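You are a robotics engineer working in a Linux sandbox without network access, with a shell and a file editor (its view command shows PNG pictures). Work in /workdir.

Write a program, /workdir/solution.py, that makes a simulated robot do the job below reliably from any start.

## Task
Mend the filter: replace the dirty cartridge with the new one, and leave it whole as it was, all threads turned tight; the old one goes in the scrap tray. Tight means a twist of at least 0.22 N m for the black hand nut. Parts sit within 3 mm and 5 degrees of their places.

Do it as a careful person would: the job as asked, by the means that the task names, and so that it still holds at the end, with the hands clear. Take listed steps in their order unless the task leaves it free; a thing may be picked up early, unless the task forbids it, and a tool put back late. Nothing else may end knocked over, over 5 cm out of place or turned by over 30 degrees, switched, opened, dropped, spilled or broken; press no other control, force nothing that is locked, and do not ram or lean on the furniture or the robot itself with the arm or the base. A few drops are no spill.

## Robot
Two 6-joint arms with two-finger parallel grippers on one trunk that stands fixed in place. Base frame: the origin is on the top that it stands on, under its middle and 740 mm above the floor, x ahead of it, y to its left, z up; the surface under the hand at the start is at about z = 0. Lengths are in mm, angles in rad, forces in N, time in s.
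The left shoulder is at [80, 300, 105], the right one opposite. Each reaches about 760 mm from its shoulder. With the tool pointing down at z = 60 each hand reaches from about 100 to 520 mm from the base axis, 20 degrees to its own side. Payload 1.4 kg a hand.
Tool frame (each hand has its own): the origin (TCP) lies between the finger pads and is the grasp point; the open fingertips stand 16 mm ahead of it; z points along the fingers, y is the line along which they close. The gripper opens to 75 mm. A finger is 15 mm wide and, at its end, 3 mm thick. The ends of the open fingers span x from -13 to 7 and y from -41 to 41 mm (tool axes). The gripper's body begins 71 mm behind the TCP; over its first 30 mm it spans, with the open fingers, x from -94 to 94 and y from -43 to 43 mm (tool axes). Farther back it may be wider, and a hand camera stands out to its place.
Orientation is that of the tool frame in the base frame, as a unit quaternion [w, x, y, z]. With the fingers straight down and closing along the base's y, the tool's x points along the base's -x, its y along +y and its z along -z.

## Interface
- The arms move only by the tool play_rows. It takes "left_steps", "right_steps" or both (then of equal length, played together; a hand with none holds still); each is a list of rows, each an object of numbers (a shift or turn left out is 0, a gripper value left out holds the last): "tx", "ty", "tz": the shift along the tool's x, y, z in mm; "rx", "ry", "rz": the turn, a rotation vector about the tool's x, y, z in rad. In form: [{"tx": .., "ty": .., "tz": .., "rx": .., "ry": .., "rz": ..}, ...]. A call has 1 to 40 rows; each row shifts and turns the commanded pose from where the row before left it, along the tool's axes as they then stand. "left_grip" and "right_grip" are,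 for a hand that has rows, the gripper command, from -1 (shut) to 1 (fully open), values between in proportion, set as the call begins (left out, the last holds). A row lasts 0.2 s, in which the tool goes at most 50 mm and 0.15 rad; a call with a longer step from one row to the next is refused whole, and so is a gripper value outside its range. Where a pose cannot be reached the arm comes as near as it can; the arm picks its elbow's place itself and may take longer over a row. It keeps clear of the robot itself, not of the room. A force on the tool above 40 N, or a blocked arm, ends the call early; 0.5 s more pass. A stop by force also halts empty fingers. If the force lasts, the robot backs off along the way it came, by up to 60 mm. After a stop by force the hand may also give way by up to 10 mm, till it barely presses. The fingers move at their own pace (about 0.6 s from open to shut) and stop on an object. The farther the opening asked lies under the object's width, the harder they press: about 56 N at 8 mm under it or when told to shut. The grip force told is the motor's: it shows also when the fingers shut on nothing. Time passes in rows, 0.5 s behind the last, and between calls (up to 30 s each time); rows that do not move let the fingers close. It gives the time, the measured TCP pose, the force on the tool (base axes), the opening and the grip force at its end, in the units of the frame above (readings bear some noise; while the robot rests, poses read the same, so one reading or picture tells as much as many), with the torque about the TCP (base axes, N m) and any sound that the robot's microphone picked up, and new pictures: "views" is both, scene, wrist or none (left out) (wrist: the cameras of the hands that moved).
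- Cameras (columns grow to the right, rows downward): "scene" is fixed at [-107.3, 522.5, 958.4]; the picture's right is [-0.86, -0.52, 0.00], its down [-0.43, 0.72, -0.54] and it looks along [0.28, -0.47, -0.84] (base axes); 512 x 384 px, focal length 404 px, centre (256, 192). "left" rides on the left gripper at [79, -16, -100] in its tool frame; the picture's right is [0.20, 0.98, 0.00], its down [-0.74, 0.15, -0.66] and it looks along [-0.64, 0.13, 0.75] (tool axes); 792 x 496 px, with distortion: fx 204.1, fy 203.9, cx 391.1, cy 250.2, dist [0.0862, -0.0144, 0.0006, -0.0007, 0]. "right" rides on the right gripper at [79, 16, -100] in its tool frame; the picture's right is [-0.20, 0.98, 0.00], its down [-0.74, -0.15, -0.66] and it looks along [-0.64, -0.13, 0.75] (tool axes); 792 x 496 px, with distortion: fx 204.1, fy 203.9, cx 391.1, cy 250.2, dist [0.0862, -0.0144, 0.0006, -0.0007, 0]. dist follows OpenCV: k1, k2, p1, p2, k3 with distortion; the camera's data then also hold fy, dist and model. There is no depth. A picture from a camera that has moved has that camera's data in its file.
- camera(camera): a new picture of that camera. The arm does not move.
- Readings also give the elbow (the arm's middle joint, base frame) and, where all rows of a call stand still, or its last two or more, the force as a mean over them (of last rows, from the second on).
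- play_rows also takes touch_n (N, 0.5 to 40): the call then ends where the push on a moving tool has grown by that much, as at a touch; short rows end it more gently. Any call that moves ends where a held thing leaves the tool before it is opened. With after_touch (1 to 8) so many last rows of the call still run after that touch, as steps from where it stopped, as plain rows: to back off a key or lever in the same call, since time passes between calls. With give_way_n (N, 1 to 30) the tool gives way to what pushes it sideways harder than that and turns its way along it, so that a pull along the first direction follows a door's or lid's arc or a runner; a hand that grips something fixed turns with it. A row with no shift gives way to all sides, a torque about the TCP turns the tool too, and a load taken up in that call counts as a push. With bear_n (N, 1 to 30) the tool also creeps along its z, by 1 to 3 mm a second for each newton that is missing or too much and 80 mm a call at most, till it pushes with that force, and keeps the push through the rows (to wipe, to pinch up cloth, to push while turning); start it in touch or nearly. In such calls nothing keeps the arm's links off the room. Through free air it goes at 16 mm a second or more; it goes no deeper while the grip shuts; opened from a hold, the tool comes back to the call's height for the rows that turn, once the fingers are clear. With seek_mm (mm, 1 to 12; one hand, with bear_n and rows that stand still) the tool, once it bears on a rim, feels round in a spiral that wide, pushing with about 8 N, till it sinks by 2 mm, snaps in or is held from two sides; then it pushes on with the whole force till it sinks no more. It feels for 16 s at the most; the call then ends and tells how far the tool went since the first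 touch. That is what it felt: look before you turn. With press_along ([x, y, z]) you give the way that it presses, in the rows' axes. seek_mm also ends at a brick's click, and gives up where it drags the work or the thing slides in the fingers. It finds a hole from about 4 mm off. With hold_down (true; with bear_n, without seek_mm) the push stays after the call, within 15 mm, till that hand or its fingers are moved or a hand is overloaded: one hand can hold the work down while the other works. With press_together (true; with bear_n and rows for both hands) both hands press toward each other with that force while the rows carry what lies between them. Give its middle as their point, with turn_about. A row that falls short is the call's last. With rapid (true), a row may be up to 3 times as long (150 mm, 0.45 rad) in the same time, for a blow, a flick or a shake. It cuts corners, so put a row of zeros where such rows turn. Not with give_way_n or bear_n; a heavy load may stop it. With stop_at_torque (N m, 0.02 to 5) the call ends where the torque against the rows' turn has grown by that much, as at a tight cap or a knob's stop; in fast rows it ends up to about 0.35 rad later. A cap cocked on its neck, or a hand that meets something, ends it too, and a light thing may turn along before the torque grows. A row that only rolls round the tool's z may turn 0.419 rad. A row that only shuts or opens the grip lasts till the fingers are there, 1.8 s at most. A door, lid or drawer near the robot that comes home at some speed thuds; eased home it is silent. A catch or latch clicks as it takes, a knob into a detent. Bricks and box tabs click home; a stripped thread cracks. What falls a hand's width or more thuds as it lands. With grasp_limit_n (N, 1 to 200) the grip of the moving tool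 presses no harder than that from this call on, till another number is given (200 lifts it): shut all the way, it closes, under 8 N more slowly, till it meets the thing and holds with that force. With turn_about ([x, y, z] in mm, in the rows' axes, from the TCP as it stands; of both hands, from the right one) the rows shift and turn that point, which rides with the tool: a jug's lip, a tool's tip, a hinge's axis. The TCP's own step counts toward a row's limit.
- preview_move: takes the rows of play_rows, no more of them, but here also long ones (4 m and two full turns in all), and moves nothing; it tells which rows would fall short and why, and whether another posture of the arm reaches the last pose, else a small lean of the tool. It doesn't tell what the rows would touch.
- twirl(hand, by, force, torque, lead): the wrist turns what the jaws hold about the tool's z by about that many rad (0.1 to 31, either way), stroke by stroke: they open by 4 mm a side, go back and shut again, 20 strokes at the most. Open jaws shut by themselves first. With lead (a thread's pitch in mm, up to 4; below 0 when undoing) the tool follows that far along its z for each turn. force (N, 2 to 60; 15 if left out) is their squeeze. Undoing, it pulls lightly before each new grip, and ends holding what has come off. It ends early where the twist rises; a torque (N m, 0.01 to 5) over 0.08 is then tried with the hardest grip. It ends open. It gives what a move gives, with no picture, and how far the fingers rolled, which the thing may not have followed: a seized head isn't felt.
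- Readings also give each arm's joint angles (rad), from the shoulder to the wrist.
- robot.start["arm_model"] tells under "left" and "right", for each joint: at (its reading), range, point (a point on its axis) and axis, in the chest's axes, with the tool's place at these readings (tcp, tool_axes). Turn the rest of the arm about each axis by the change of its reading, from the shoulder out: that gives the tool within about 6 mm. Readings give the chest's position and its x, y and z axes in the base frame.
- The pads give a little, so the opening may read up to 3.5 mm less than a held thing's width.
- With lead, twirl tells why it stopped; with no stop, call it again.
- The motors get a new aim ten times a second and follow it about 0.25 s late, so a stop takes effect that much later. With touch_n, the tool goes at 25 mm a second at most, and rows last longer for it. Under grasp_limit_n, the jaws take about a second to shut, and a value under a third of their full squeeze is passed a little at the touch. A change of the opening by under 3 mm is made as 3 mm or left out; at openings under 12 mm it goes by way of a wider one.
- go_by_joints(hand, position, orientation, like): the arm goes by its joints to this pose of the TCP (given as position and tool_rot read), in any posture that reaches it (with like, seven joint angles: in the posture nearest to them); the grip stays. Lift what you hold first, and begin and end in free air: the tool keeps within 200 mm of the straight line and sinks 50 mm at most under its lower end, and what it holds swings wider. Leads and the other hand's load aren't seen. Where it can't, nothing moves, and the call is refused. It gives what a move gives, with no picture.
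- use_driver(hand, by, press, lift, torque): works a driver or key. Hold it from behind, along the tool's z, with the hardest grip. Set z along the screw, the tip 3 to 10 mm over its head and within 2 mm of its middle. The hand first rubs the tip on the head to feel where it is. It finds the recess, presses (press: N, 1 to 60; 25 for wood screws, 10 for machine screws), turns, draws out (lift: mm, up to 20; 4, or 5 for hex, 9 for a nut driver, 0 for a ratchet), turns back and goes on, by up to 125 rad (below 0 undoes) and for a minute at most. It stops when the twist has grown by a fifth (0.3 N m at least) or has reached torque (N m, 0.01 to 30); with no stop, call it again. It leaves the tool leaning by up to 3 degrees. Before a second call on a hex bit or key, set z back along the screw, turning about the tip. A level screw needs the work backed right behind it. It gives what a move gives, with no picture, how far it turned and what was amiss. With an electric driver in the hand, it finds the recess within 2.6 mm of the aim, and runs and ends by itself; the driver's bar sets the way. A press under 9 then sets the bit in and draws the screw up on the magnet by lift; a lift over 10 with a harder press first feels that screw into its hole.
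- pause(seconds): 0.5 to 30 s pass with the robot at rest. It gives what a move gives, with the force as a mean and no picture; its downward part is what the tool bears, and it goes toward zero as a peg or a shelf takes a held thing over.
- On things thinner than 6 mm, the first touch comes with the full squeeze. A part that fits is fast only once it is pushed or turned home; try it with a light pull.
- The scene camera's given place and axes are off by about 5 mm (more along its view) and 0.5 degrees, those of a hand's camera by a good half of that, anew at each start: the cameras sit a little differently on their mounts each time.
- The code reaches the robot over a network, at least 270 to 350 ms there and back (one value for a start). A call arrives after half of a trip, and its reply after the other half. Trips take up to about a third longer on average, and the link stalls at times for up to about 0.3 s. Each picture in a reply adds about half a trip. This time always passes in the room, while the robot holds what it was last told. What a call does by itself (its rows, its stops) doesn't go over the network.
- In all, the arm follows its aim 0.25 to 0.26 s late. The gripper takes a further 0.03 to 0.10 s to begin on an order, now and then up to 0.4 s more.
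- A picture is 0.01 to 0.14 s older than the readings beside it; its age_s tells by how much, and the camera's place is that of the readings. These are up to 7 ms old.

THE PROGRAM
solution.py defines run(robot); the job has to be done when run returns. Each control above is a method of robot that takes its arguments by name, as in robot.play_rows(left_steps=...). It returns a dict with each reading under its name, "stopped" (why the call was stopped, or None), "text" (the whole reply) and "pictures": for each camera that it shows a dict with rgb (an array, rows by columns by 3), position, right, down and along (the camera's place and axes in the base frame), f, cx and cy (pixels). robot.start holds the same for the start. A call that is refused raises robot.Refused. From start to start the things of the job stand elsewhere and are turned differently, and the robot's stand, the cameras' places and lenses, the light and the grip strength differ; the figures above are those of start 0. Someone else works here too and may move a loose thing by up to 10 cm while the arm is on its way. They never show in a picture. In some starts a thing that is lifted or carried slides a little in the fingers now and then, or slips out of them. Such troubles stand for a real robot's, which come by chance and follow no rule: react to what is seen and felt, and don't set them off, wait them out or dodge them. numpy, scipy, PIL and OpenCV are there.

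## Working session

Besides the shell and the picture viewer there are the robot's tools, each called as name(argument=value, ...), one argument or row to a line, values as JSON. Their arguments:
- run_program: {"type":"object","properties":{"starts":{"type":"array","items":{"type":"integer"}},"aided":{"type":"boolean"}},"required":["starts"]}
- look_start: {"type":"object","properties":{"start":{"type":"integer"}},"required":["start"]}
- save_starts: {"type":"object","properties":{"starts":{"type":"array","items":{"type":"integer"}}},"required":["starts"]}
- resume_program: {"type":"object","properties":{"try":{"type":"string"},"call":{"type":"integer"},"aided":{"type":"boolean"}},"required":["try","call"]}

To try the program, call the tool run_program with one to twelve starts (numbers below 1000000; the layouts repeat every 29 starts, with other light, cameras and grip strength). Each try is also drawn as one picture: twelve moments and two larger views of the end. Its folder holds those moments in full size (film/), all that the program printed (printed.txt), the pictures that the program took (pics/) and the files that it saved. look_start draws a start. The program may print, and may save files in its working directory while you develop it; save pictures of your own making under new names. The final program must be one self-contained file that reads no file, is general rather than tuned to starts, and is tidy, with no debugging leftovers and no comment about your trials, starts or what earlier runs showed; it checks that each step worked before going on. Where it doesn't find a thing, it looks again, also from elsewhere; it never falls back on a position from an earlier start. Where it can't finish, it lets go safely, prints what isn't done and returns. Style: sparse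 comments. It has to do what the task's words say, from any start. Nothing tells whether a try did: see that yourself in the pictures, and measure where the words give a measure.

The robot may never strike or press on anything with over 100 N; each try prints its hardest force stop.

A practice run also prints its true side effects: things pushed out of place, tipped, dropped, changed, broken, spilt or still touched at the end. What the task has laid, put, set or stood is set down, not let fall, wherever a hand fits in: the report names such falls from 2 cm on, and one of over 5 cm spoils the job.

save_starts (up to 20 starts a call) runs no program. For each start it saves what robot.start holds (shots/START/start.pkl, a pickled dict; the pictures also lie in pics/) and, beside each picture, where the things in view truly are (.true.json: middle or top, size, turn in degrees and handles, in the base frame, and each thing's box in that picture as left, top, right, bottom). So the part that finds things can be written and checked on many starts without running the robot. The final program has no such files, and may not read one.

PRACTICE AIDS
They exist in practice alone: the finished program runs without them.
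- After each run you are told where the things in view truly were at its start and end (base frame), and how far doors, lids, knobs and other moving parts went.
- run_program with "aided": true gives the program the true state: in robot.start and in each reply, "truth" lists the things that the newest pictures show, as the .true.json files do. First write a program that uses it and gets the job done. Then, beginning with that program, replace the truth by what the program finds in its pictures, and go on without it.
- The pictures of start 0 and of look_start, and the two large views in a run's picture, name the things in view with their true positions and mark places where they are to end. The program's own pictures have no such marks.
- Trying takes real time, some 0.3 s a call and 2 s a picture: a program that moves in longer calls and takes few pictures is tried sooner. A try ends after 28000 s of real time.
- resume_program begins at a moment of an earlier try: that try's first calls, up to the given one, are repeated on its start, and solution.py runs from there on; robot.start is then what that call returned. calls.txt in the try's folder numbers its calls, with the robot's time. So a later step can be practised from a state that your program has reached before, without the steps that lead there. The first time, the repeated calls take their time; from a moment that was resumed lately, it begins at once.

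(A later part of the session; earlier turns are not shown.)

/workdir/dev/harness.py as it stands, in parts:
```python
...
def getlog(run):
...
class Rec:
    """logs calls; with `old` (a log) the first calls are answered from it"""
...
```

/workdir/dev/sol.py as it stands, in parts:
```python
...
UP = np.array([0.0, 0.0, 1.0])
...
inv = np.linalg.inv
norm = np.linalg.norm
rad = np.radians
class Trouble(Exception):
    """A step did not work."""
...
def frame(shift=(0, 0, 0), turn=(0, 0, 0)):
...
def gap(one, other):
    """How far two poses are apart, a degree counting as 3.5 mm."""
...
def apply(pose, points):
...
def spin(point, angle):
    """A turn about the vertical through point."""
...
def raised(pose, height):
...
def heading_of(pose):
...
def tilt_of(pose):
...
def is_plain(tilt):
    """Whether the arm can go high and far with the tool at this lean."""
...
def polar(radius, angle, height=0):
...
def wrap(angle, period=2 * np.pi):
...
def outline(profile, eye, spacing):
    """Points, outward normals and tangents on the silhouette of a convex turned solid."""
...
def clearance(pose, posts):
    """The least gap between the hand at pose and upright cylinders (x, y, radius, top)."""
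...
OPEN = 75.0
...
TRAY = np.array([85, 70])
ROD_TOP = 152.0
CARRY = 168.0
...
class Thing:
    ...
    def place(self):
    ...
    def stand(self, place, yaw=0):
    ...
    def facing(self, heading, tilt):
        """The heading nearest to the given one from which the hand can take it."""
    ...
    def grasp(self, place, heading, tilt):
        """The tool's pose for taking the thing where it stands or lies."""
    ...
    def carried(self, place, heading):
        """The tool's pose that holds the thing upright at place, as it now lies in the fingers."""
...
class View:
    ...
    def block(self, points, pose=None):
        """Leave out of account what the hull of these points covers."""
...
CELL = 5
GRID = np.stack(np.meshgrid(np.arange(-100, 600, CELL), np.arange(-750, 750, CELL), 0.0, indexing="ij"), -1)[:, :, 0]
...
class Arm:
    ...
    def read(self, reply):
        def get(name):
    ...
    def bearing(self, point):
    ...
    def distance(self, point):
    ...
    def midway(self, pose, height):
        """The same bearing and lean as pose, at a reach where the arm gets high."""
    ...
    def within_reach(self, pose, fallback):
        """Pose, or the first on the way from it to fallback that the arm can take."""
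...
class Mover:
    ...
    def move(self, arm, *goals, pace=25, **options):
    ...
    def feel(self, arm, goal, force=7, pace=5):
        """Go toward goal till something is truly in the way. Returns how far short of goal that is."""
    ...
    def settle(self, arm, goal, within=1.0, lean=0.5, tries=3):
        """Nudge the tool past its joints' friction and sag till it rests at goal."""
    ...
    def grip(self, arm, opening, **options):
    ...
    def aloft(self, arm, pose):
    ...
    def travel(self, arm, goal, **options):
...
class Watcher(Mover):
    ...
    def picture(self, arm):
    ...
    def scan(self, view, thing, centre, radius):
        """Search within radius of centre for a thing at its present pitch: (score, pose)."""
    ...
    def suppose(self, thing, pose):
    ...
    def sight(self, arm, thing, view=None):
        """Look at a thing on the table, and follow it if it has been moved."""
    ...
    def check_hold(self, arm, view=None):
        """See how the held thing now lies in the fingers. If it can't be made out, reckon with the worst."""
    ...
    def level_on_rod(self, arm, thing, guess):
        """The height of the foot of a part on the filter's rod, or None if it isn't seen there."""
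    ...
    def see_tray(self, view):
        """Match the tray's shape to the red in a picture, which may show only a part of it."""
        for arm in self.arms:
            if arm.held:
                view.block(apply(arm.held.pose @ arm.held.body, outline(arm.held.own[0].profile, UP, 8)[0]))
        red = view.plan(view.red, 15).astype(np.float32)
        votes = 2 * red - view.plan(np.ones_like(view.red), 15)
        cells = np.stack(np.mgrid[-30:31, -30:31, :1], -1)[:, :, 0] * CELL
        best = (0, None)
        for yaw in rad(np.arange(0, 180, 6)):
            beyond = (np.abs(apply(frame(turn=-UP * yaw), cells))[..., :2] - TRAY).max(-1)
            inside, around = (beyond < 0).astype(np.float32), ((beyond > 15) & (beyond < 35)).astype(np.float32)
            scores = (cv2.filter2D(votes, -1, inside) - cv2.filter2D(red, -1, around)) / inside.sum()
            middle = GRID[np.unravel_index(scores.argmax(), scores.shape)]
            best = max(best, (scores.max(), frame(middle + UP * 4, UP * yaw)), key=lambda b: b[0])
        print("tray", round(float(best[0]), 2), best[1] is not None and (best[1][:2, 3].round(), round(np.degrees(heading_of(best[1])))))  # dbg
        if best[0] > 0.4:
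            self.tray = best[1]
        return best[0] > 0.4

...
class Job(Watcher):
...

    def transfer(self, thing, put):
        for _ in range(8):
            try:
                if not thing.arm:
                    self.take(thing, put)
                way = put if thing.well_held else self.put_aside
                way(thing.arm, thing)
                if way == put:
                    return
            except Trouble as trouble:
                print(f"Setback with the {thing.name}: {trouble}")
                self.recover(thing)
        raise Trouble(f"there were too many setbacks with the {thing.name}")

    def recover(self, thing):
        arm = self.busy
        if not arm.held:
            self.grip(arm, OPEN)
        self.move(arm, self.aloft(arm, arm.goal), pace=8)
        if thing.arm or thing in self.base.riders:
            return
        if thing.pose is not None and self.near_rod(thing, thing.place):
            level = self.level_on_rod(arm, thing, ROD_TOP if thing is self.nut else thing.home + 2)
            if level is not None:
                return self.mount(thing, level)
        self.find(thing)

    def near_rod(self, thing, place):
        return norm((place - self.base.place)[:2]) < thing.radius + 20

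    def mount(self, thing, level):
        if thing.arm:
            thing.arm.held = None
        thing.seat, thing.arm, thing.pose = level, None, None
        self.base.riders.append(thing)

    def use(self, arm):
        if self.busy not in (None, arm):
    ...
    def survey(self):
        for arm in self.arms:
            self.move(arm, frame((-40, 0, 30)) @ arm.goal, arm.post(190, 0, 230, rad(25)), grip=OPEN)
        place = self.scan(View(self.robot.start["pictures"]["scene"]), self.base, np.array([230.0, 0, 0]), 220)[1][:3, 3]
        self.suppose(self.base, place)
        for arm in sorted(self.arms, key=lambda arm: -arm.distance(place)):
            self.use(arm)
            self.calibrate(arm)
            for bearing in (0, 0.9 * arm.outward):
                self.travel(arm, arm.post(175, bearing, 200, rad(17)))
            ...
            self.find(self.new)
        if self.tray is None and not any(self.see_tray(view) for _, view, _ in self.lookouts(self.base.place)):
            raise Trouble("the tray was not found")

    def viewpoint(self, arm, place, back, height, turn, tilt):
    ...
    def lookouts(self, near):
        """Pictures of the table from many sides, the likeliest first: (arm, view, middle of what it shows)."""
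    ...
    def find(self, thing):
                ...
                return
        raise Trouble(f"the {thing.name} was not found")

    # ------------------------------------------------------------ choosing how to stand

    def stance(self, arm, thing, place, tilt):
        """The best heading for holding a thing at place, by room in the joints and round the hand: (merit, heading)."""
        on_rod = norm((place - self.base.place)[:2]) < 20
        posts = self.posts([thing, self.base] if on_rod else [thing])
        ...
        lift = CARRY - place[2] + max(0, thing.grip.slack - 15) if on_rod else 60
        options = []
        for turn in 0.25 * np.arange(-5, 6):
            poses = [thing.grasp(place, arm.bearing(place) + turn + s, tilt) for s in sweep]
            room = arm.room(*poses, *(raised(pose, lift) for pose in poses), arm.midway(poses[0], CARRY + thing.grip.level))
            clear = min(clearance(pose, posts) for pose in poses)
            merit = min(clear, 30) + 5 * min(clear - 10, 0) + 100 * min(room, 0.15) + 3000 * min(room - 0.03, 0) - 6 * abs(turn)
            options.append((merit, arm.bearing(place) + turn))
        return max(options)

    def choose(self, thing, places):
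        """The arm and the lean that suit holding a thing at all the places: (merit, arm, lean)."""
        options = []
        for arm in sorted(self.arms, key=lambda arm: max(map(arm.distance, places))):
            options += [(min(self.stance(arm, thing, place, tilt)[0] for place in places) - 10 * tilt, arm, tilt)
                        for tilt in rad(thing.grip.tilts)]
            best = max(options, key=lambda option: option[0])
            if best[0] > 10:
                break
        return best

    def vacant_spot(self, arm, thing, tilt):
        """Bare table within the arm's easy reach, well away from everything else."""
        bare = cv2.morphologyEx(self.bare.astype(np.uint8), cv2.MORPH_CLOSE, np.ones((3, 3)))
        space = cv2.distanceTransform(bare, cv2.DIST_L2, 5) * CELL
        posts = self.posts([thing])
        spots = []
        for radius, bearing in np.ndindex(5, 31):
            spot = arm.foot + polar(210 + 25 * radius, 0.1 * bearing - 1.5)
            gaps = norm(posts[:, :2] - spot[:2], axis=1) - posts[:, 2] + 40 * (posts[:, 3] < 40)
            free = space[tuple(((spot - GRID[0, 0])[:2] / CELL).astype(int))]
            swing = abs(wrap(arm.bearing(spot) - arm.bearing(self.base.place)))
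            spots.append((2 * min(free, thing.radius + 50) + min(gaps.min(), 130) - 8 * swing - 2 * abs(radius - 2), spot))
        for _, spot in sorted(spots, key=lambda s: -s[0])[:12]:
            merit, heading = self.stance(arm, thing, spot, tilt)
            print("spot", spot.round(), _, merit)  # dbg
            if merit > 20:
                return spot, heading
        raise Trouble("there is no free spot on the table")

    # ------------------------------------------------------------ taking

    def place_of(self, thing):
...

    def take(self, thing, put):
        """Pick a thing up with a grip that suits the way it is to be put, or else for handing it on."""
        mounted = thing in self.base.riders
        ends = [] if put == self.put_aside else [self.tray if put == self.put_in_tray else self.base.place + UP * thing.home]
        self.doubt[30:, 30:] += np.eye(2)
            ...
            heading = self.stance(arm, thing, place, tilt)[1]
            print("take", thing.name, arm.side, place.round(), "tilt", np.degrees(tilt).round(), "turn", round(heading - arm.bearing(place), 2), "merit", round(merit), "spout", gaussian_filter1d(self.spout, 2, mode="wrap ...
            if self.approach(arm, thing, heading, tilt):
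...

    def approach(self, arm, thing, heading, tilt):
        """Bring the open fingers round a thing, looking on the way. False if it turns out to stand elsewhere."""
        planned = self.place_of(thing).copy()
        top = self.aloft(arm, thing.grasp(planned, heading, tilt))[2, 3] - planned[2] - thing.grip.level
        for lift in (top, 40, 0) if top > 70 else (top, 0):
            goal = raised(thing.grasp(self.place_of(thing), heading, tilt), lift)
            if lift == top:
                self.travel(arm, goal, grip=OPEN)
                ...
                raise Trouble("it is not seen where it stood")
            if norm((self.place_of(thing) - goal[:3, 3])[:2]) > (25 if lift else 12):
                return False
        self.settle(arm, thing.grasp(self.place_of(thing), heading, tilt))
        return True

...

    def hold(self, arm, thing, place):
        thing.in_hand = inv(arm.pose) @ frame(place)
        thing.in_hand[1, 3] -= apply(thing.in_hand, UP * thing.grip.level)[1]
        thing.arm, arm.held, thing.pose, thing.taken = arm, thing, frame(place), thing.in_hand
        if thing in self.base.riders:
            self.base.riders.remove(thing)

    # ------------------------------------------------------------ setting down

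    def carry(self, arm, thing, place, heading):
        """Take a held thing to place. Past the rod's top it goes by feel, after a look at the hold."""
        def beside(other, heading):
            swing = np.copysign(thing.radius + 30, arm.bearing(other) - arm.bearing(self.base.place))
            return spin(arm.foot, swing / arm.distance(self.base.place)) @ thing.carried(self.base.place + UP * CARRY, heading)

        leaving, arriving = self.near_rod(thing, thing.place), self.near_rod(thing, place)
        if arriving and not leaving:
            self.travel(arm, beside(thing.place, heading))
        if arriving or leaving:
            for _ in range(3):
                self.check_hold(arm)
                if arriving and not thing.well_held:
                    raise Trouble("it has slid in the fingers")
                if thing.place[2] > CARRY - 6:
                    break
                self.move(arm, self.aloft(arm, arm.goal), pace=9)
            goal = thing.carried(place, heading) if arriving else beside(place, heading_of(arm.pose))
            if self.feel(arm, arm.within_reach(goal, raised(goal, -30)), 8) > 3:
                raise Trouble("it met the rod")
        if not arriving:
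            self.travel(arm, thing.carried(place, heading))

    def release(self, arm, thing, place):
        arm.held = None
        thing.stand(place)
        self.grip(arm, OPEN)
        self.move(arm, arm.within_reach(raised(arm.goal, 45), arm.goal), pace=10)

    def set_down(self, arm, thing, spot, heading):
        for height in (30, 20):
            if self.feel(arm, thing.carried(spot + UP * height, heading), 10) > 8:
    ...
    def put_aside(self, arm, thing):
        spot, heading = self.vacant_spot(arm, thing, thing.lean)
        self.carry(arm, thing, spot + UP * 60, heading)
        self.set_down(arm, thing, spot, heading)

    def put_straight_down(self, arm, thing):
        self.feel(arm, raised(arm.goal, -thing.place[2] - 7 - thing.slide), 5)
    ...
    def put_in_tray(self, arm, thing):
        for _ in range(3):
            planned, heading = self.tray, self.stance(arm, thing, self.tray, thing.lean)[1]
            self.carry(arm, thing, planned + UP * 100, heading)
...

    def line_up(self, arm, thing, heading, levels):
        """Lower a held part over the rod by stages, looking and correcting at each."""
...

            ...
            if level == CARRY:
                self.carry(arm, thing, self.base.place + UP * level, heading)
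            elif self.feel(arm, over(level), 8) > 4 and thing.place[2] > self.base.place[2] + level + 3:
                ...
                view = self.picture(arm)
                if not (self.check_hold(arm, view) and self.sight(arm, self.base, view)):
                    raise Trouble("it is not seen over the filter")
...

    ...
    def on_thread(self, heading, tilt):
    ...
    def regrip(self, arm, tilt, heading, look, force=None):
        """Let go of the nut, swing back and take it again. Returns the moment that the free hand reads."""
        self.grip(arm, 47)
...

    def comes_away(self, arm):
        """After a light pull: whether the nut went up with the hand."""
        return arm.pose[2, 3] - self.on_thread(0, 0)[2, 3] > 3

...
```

```bash
cd /workdir/dev; cat > /tmp/edlib.py <<'E'
s=open('/workdir/dev/sol.py').read()
def R(a,b,n=1):
    global s
    assert s.count(a)==n,(s.count(a),a)
    s=s.replace(a,b)
def between(a,b,new):
    global s
    assert s.count(a)==1,(s.count(a),a)
    i=s.index(a); j=s.index(b,i); s=s[:i]+new+s[j:]
def save(): open('/workdir/dev/sol.py','w').write(s)
E
cat > /tmp/ed2.py <<'E'
from edlib import *
R('''        for arm in self.arms:
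            if arm.held:
                view.block(apply(arm.held.pose @ arm.held.body, outline(arm.held.own[0].profile, UP, 8)[0]))
''','''        if self.old.arm:
            rims = polar(self.old.radius, rad(np.arange(0, 360, 20))[:, None], (0, self.old.height))
            view.block(apply(self.old.pose @ self.old.body, rims.reshape(-1, 3)))
''')
between('''    def transfer(self, thing, put):''','''    def near_rod''','''    def transfer(self, thing, put):
        """Take a thing and put it. After a setback, or with a grip that doesn't suit, set it aside and begin anew."""
        for attempt in range(16):
            try:
                if not thing.arm:
                    self.take(thing, put)
                way = put if thing.well_held else self.put_aside
                way(thing.arm, thing)
                if way == put and not (thing.pitch and thing is not self.old):
                    return
            except Trouble as trouble:
                print(f"Setback with the {thing.name}: {trouble}")
                self.recover(thing)
                if attempt > 1 and put == self.put_in_tray and self.in_tray(thing):
                    return
        raise Trouble(f"there were too many setbacks with the {thing.name}")

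    def recover(self, thing):
        arm = self.busy
        thing.well_held = False
        if not arm.held:
            self.grip(arm, OPEN)
        self.move(arm, self.aloft(arm, arm.goal), pace=8)
        if thing.arm or thing in self.base.riders:
            return
        if thing.pose is not None and self.near_rod(thing, thing.place):
            thing.pitch = 0
            level = self.level_on_rod(arm, thing, ROD_TOP if thing is self.nut else thing.home + 2)
            if level is not None:
                return self.mount(thing, level)
        thing.tumbled = True
        self.find(thing)

    def in_tray(self, thing):
        return self.tray is not None and not thing.arm and (np.abs(apply(inv(self.tray), thing.place)[:2]) < TRAY - 20).all()

''')
R('''        thing.seat, thing.arm, thing.pose = level, None, None
''','''        thing.seat, thing.arm, thing.pose, thing.tumbled = level, None, None, False
''')
R('''        place = self.scan(View(self.robot.start["pictures"]["scene"]), self.base, np.array([230.0, 0, 0]), 220)[1][:3, 3]
        self.suppose(self.base, place)
        for arm in sorted(self.arms, key=lambda arm: -arm.distance(place)):
''','''        scene = View(self.robot.start["pictures"]["scene"])
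        self.suppose(self.base, self.scan(scene, self.base, np.array([230.0, 0, 0]), 220)[1])
        for arm in sorted(self.arms, key=lambda arm: -arm.distance(self.base.place)):
''')
R('''        if self.tray is None and not any(self.see_tray(view) for _, view, _ in self.lookouts(self.base.place)):
            raise Trouble("the tray was not found")
''','''        if self.tray is None:
            self.find_tray()
''')
R('''        raise Trouble(f"the {thing.name} was not found")

''','''        raise Trouble(f"the {thing.name} was not found")

    def find_tray(self):
        if not any(self.see_tray(view) for _, view, _ in self.lookouts(self.busy.pose[:3, 3])):
            raise Trouble("the tray was not found")

''')
between('''        options = []
        for turn in 0.25 * np.arange(-5, 6):''','''    # ------------------------------------------------------------ taking''','''        options = []
        for heading in {round(thing.facing(arm.bearing(place) + turn, tilt), 4) for turn in 0.25 * np.arange(-8, 9)}:
            poses = [thing.grasp(place, heading + s, tilt) for s in sweep]
            higher = [raised(pose, lift) for pose in poses]
            if is_plain(tilt):
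                higher.append(arm.midway(poses[0], CARRY + thing.grip.level))
            room, clear = arm.room(*poses, *higher), min(clearance(pose, posts) for pose in poses)
            merit = min(clear, 30) + 5 * min(clear - 10, 0) + 100 * min(room, 0.15) + 3000 * min(room - 0.03, 0)
            options.append((merit - 6 * abs(heading - arm.bearing(place)), heading))
        return max(options)

    def choose(self, thing, places):
        """The arm and the lean that suit holding a thing at all the places: (merit, arm, lean)."""
        options = []
        for arm in sorted(self.arms, key=lambda arm: max(map(arm.distance, places))):
            options += [(min(self.stance(arm, thing, place, tilt)[0] for place in places) - 2 - rank, arm, tilt)
                        for rank, tilt in enumerate(rad(thing.grip.fallen if thing.pitch else thing.grip.standing))]
            best = max(options, key=lambda option: option[0])
            if best[0] > 10:
                break
        return best

    def vacant_spot(self, arm, thing, low):
        """Bare table in the arm's easy reach, well away from all else; for a low way there, close by as well."""
        bare = cv2.morphologyEx(self.bare.astype(np.uint8), cv2.MORPH_CLOSE, np.ones((3, 3)))
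        space = cv2.distanceTransform(bare, cv2.DIST_L2, 5) * CELL
        posts = self.posts([thing])
        spots = []
        for ring, ray in np.ndindex(8 if low else 5, 31):
            spot = arm.foot + polar(210 + 25 * ring, 0.1 * ray - 1.5)
            way = np.linspace(spot, thing.place, 8)[:7 if low else 1, None, :2]
            gaps = norm(posts[:, :2] - way, axis=-1) - posts[:, 2] + 40 * (posts[:, 3] < 40)
            free = space[tuple(((spot - GRID[0, 0])[:2] / CELL).astype(int))]
            swing = abs(wrap(arm.bearing(spot) - arm.bearing(self.base.place)))
            detour = norm((spot - thing.place)[:2]) / 2 if low else 8 * swing + 2 * abs(ring - 2)
            spots.append((2 * min(free, 100) + min(gaps.min(), 130) + 4 * min(gaps.min() - 60, 0) - detour, spot))
        for _, spot in sorted(spots, key=lambda s: -s[0])[:60]:
            merit, heading = self.stance(arm, thing, spot, thing.lean)
            if merit > 15:
                print("spot", spot.round(), round(_), round(merit), "lean", round(np.degrees(thing.lean)), "turn", round(heading - arm.bearing(spot), 2))  # dbg
                return spot, heading
        raise Trouble("there is no free spot on the table")

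''')
between('''        mounted = thing in self.base.riders
        ends''','''            self.use(arm)
            heading = self.stance''','''        if put == self.put_in_tray and self.tray is None:
            self.find_tray()
        mounted = thing in self.base.riders
        self.doubt[30:, 30:] += np.eye(2)
        for _ in range(5):
            place, thing.well_held = self.place_of(thing), put == self.put_aside
            if put != self.put_aside and (thing is self.old or not thing.pitch):
                end = self.tray[:3, 3] if thing is self.old else self.base.place + UP * thing.home
                merit, arm, tilt = self.choose(thing, [place, end])
                thing.well_held = mounted or merit > -20
            if put == self.put_aside or not thing.well_held:
                merit, arm, tilt = self.choose(thing, [place])
''')
R('''print("take", thing.name, arm.side,''','''print("take", thing.name, "pitch", thing.pitch, thing.well_held, arm.side,''')
between('''        planned = self.place_of(thing).copy()
        top''','''            if lift == top:''','''        def target():
            return thing.grasp(self.place_of(thing), heading, tilt)

        top, pitch = self.aloft(arm, target())[2, 3] - target()[2, 3], thing.pitch
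        for lift in (top, 40, 0) if top > 70 else (top, 0):
            goal = raised(target(), lift)
''')
R('''            if norm((self.place_of(thing) - goal[:3, 3])[:2]) > (25 if lift else 12):
                return False
        self.settle(arm, thing.grasp(self.place_of(thing), heading, tilt))
''','''            if thing.pitch != pitch or gap(raised(target(), lift), goal) > (30 if lift else 12):
                return False
        self.settle(arm, target())
''')
between('''    def hold(self, arm, thing, place):''','''    def release(self''','''    def hold(self, arm, thing, place):
        """Note how a thing lies in the shut fingers. A fallen one that has to stand is counted a quarter turn further up."""
        pose = frame(place, UP * (heading_of(arm.pose) - np.pi * (tilt_of(arm.pose) > 0)))
        if thing.pitch and thing is not self.old:
            pose = pose @ thing.body
            thing.pitch -= 1
            pose = pose @ inv(thing.body)
        thing.in_hand = inv(arm.pose) @ pose
        thing.in_hand[1, 3] -= apply(thing.in_hand @ thing.body, UP * thing.grip.level)[1]
        thing.arm, arm.held, thing.pose, thing.taken, thing.tumbled = arm, thing, pose, thing.in_hand, False
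        if thing in self.base.riders:
            self.base.riders.remove(thing)

    # ------------------------------------------------------------ setting down

    def beside_rod(self, arm, thing, toward, heading):
        swing = np.copysign(thing.radius + 30, arm.bearing(toward) - arm.bearing(self.base.place))
        return spin(arm.foot, swing / arm.distance(self.base.place)) @ thing.carried(self.base.place + UP * CARRY, heading)

    def top_up(self, arm, thing):
        """Look at the hold and make up for any slide, so that the thing passes over the rod. Returns the last view."""
        for _ in range(3):
            view = self.picture(arm)
            self.check_hold(arm, view)
            if thing.place[2] > CARRY - 6:
                break
            self.move(arm, self.aloft(arm, arm.goal), pace=9)
        return view

    def pass_rod(self, arm, goal):
        if self.feel(arm, arm.within_reach(goal, raised(goal, -30)), 8) > 3:
            raise Trouble("it met the rod")

    def carry(self, arm, thing, place, heading):
        if self.near_rod(thing, thing.place):
            self.top_up(arm, thing)
            self.pass_rod(arm, self.beside_rod(arm, thing, place, heading_of(arm.pose)))
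        self.travel(arm, thing.carried(place, heading))

    def carry_to_rod(self, arm, thing, heading):
        if not self.near_rod(thing, thing.place):
            beside = self.beside_rod(arm, thing, thing.place, heading)
            self.travel(arm, arm.within_reach(frame(polar(-60, arm.bearing(beside[:3, 3]))) @ beside, beside))
        self.sight(arm, self.base, self.top_up(arm, thing))
        self.pass_rod(arm, thing.carried(self.base.place + UP * CARRY, heading))

''')
R('''        thing.stand(place)
        self.grip(arm, OPEN)''','''        thing.stand(place, heading_of(thing.pose))
        self.grip(arm, OPEN)''')
between('''        spot, heading = self.vacant_spot(arm, thing, thing.lean)''','''        self.set_down(arm, thing, spot, heading)

    def put_straight''','''        low = thing.pose[2, 2] < 0.85 or not is_plain(thing.lean)
        spot, heading = self.vacant_spot(arm, thing, low)
        if low:
            self.move(arm, arm.within_reach(raised(arm.goal, 40), arm.goal), pace=9)
            if self.feel(arm, thing.carried(spot + UP * 45, heading), 12, 10) > 8:
                raise Trouble("something is in its way")
        else:
            self.carry(arm, thing, spot + UP * 60, heading)
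''')
between('''            planned, heading = self.tray, self.stance''','''    def line_up''','''            planned = self.tray[:3, 3]
            heading = self.stance(arm, thing, planned, thing.lean)[1]
            self.carry(arm, thing, planned + UP * 100, heading)
            view = self.picture(arm)
            self.check_hold(arm, view)
            if not self.see_tray(view):
                break
            if norm(self.tray[:3, 3] - planned) < 30:
                self.move(arm, thing.carried(self.tray[:3, 3] + UP * 50, heading), pace=12)
                return self.set_down(arm, thing, self.tray[:3, 3], heading)
        self.tray = None
        raise Trouble("the tray is not where it was")

''')
R("self.carry(arm, thing, self.base.place + UP * level, heading)","self.carry_to_rod(arm, thing, heading)")
R("if not (self.check_hold(arm, view) and self.sight(arm, self.base, view)):","if not (self.check_hold(arm, view) and (self.sight(arm, self.base, view) or level == CARRY)):")
R('''        return arm.pose[2, 3] - self.on_thread(0, 0)[2, 3] > 3''','''        return arm.pose[2, 3] - self.on_thread(0, tilt_of(arm.pose))[2, 3] > 3''')
R('''        """Let go of the nut, swing back and take it again. Returns the moment that the free hand reads."""''','''        """Let go of the nut, swing back and take it again."""''')
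save()
E
cd /tmp; python ed2.py; cd /workdir/dev
cat > tv.py <<'E'
"""offline vision regression: python tv.py op run..."""
import wrap,pickle,sys,time,io,contextlib
from wrap import *
op=sys.argv[1]; name=os.environ.get('NAME'); Job.out='/workdir/runs/tmp/dbg'
def load(L,d):
    r=Rec(None,L); r.n=d['n']-1; j=Job(r); j.state,j.doubt=d['state'].copy(),d['doubt']; r.truths=d['truths']
    T={t.name:t for t in j.things}
    for k,a in enumerate(j.arms): a.errors=j.state[15*k:15*k+15]
    for t in j.things: t.__dict__.update(d['things'][t.name])
    j.base.riders=[T[k] for k in d['riders']]
    arm=[a for a in j.arms if a.side==d['side']][0]
    if d['held']: t=T[d['held']]; t.arm=arm; arm.held=t
    return j,T,arm
for run in sys.argv[2:]:
    L=getlog(run)
    for d in pickle.load(open(f'/tmp/cases_{run}.pkl','rb')):
        if d['op']!=op or (name and name not in (d['thing'],d['held'])): continue
        j,T,arm=load(L,d); f=io.StringIO(); t0=time.time()
        with contextlib.redirect_stdout(f):
            if op=='check_hold': res=j.check_hold(arm)
            if op=='sight': res=j.sight(arm,T[d['thing']])
            if op=='level_on_rod': res=j.level_on_rod(arm,T[d['thing']],d['guess'])
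            if op=='see_tray': res=j.see_tray(j.picture(arm))
        out=f.getvalue().strip().split('\n')
        if op=='see_tray': print(run,d['n'],d['held'],d['result'],res,out[-1],d['truths'].get('scrap tray',{}).get('centre'))
        elif op=='check_hold':
            print(run[4:],d['result'],res,out[0][:14],'|',out[-1])
        else: print(run[4:],np.round(d['result'],1) if d['result'] else None,np.round(res,1) if res else None,out[-1])
E
python tv.py see_tray 016_start13 016_start24 016_start6 016_start15 016_start8 | cut -c1-200
```

```text
016_start13 14 None False False tray 0.0 (array([305., 365.]), 144) [205.0, 380.0, 15.0]
016_start13 16 None False False tray 0.0 (array([  20., -270.]), 6) [205.0, 380.0, 15.0]
016_start13 29 None True True tray 0.9 (array([210., 395.]), 90) [205.0, 380.0, 15.0]
016_start13 31 None True True tray 0.74 (array([205., 390.]), 90) [205.0, 380.0, 15.0]
016_start13 177 dirty cartridge False True tray 0.59 (array([200., 395.]), 90) [205.0, 380.0, 15.0]
016_start13 179 dirty cartridge False True tray 0.65 (array([205., 390.]), 90) [205.0, 380.0, 15.0]
016_start13 182 dirty cartridge False True tray 0.59 (array([200., 395.]), 90) [205.0, 380.0, 15.0]
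016_start13 184 dirty cartridge False True tray 0.66 (array([205., 390.]), 90) [205.0, 380.0, 15.0]
016_start13 187 dirty cartridge True True tray 0.58 (array([200., 395.]), 90) [205.0, 380.0, 15.0]
016_start24 14 None True True tray 0.99 (array([265., 335.]), 90) [255.0, 330.0, 15.0]
016_start24 16 None False True tray 0.51 (array([255., 335.]), 90) [255.0, 330.0, 15.0]
016_start24 29 None False False tray 0.0 (array([410., 510.]), 0) [255.0, 330.0, 15.0]
016_start24 31 None False False tray 0.0 (array([ 65., 250.]), 108) [255.0, 330.0, 15.0]
016_start24 178 dirty cartridge True True tray 0.68 (array([255., 345.]), 90) [255.0, 330.0, 15.0]
016_start6 14 None True True tray 0.9 (array([215., 395.]), 90) [205.0, 380.0, 15.0]
016_start6 16 None True True tray 0.71 (array([205., 390.]), 90) [205.0, 380.0, 15.0]
016_start6 29 None False False tray 0.0 (array([585., 485.]), 0) [205.0, 380.0, 15.0]
016_start6 31 None False False tray 0.0 (array([ 10., -45.]), 120) [205.0, 380.0, 15.0]
016_start6 182 dirty cartridge False True tray 0.5 (array([205., 400.]), 90) [205.0, 380.0, 15.0]
016_start6 184 dirty cartridge False True tray 0.56 (array([210., 395.]), 90) [205.0, 380.0, 15.0]
016_start6 187 dirty cartridge False True tray 0.49 (array([200., 400.]), 90) [205.0, 380.0, 15.0]
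016_start6 189 dirty cartridge False True tray 0.57 (array([210., 395.]), 90) [205.0, 380.0, 15.0]
016_start6 192 dirty cartridge False True tray 0.49 (array([205., 400.]), 90) [205.0, 380.0, 15.0]
016_start6 194 dirty cartridge False True tray 0.55 (array([210., 395.]), 90) [205.0, 380.0, 15.0]
016_start6 197 dirty cartridge False True tray 0.49 (array([205., 400.]), 90) [205.0, 380.0, 15.0]
016_start6 199 dirty cartridge False True tray 0.55 (array([210., 395.]), 90) [205.0, 380.0, 15.0]
016_start6 202 dirty cartridge False True tray 0.49 (array([205., 400.]), 90) [205.0, 380.0, 15.0]
016_start6 204 dirty cartridge False True tray 0.56 (array([210., 395.]), 90) [205.0, 380.0, 15.0]
016_start6 207 dirty cartridge False True tray 0.48 (array([205., 400.]), 90) [205.0, 380.0, 15.0]
016_start6 209 dirty cartridge False True tray 0.55 (array([210., 395.]), 90) [205.0, 380.0, 15.0]
016_start6 212 dirty cartridge False True tray 0.47 (array([200., 400.]), 90) [205.0, 380.0, 15.0]
016_start6 214 dirty cartridge False True tray 0.55 (array([210., 395.]), 90) [205.0, 380.0, 15.0]
016_start6 217 dirty cartridge False True tray 0.47 (array([210., 400.]), 90) [205.0, 380.0, 15.0]
016_start6 219 dirty cartridge False True tray 0.56 (array([210., 395.]), 90) [205.0, 380.0, 15.0]
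016_start15 14 None False False tray 0.0 (array([415., 510.]), 0) [255.0, 430.0, 15.0]
016_start15 16 None False False tray 0.0 (array([ -95., -330.]), 54) [255.0, 430.0, 15.0]
016_start15 29 None True True tray 0.92 (array([265., 445.]), 90) [255.0, 430.0, 15.0]
016_start15 31 None True True tray 0.56 (array([260., 445.]), 90) [255.0, 430.0, 15.0]
016_start15 175 dirty cartridge True True tray 0.65 (array([255., 440.]), 90) [255.0, 430.0, 15.0]
016_start8 14 None False False tray 0.0 (array([420., 665.]), 174) [255.0, 380.0, 15.0]
016_start8 16 None False False tray 0.0 (array([-55., -85.]), 0) [255.0, 380.0, 15.0]
016_start8 29 None True True tray 0.86 (array([265., 395.]), 90) [255.0, 380.0, 15.0]
016_start8 31 None True True tray 0.69 (array([255., 385.]), 90) [255.0, 380.0, 15.0]
016_start8 200 dirty cartridge False True tray 0.59 (array([260., 400.]), 90) [255.0, 380.0, 15.0]
016_start8 202 dirty cartridge True False tray 0.0 (array([585., 630.]), 126) [255.0, 380.0, 15.0]
016_start8 204 dirty cartridge True True tray 0.6 (array([260., 400.]), 90) [255.0, 380.0, 15.0]
```

```bash
cd /workdir/dev; sed -i 's/view.plan(view.red, 15)/view.plan(view.red, 27)/; s/view.plan(np.ones_like(view.red), 15)/view.plan(np.ones_like(view.red), 27)/' sol.py; python tv.py see_tray 016_start13 016_start24 016_start15 016_start8 | grep -v "False False" | cut -c1-200; python pics.py 2 016_start8:200,202 016_start6:182,184
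```

```text
016_start13 29 None True True tray 0.86 (array([205., 390.]), 90) [205.0, 380.0, 15.0]
016_start13 31 None True True tray 0.69 (array([200., 385.]), 90) [205.0, 380.0, 15.0]
016_start13 177 dirty cartridge False True tray 0.56 (array([200., 385.]), 90) [205.0, 380.0, 15.0]
016_start13 179 dirty cartridge False True tray 0.6 (array([195., 385.]), 90) [205.0, 380.0, 15.0]
016_start13 182 dirty cartridge False True tray 0.56 (array([200., 385.]), 90) [205.0, 380.0, 15.0]
016_start13 184 dirty cartridge False True tray 0.61 (array([195., 385.]), 90) [205.0, 380.0, 15.0]
016_start13 187 dirty cartridge True True tray 0.55 (array([200., 385.]), 90) [205.0, 380.0, 15.0]
016_start24 14 None True True tray 0.93 (array([255., 330.]), 90) [255.0, 330.0, 15.0]
016_start24 16 None False True tray 0.47 (array([245., 330.]), 90) [255.0, 330.0, 15.0]
016_start24 178 dirty cartridge True True tray 0.66 (array([255., 340.]), 90) [255.0, 330.0, 15.0]
016_start15 29 None True True tray 0.9 (array([255., 435.]), 90) [255.0, 430.0, 15.0]
016_start15 31 None True True tray 0.56 (array([245., 430.]), 90) [255.0, 430.0, 15.0]
016_start15 175 dirty cartridge True True tray 0.58 (array([250., 430.]), 90) [255.0, 430.0, 15.0]
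016_start8 29 None True True tray 0.81 (array([255., 385.]), 90) [255.0, 380.0, 15.0]
016_start8 31 None True True tray 0.65 (array([245., 380.]), 90) [255.0, 380.0, 15.0]
016_start8 200 dirty cartridge False True tray 0.55 (array([250., 385.]), 90) [255.0, 380.0, 15.0]
016_start8 202 dirty cartridge True False tray 0.0 (array([595., 660.]), 30) [255.0, 380.0, 15.0]
016_start8 204 dirty cartridge True True tray 0.55 (array([250., 385.]), 90) [255.0, 380.0, 15.0]
```

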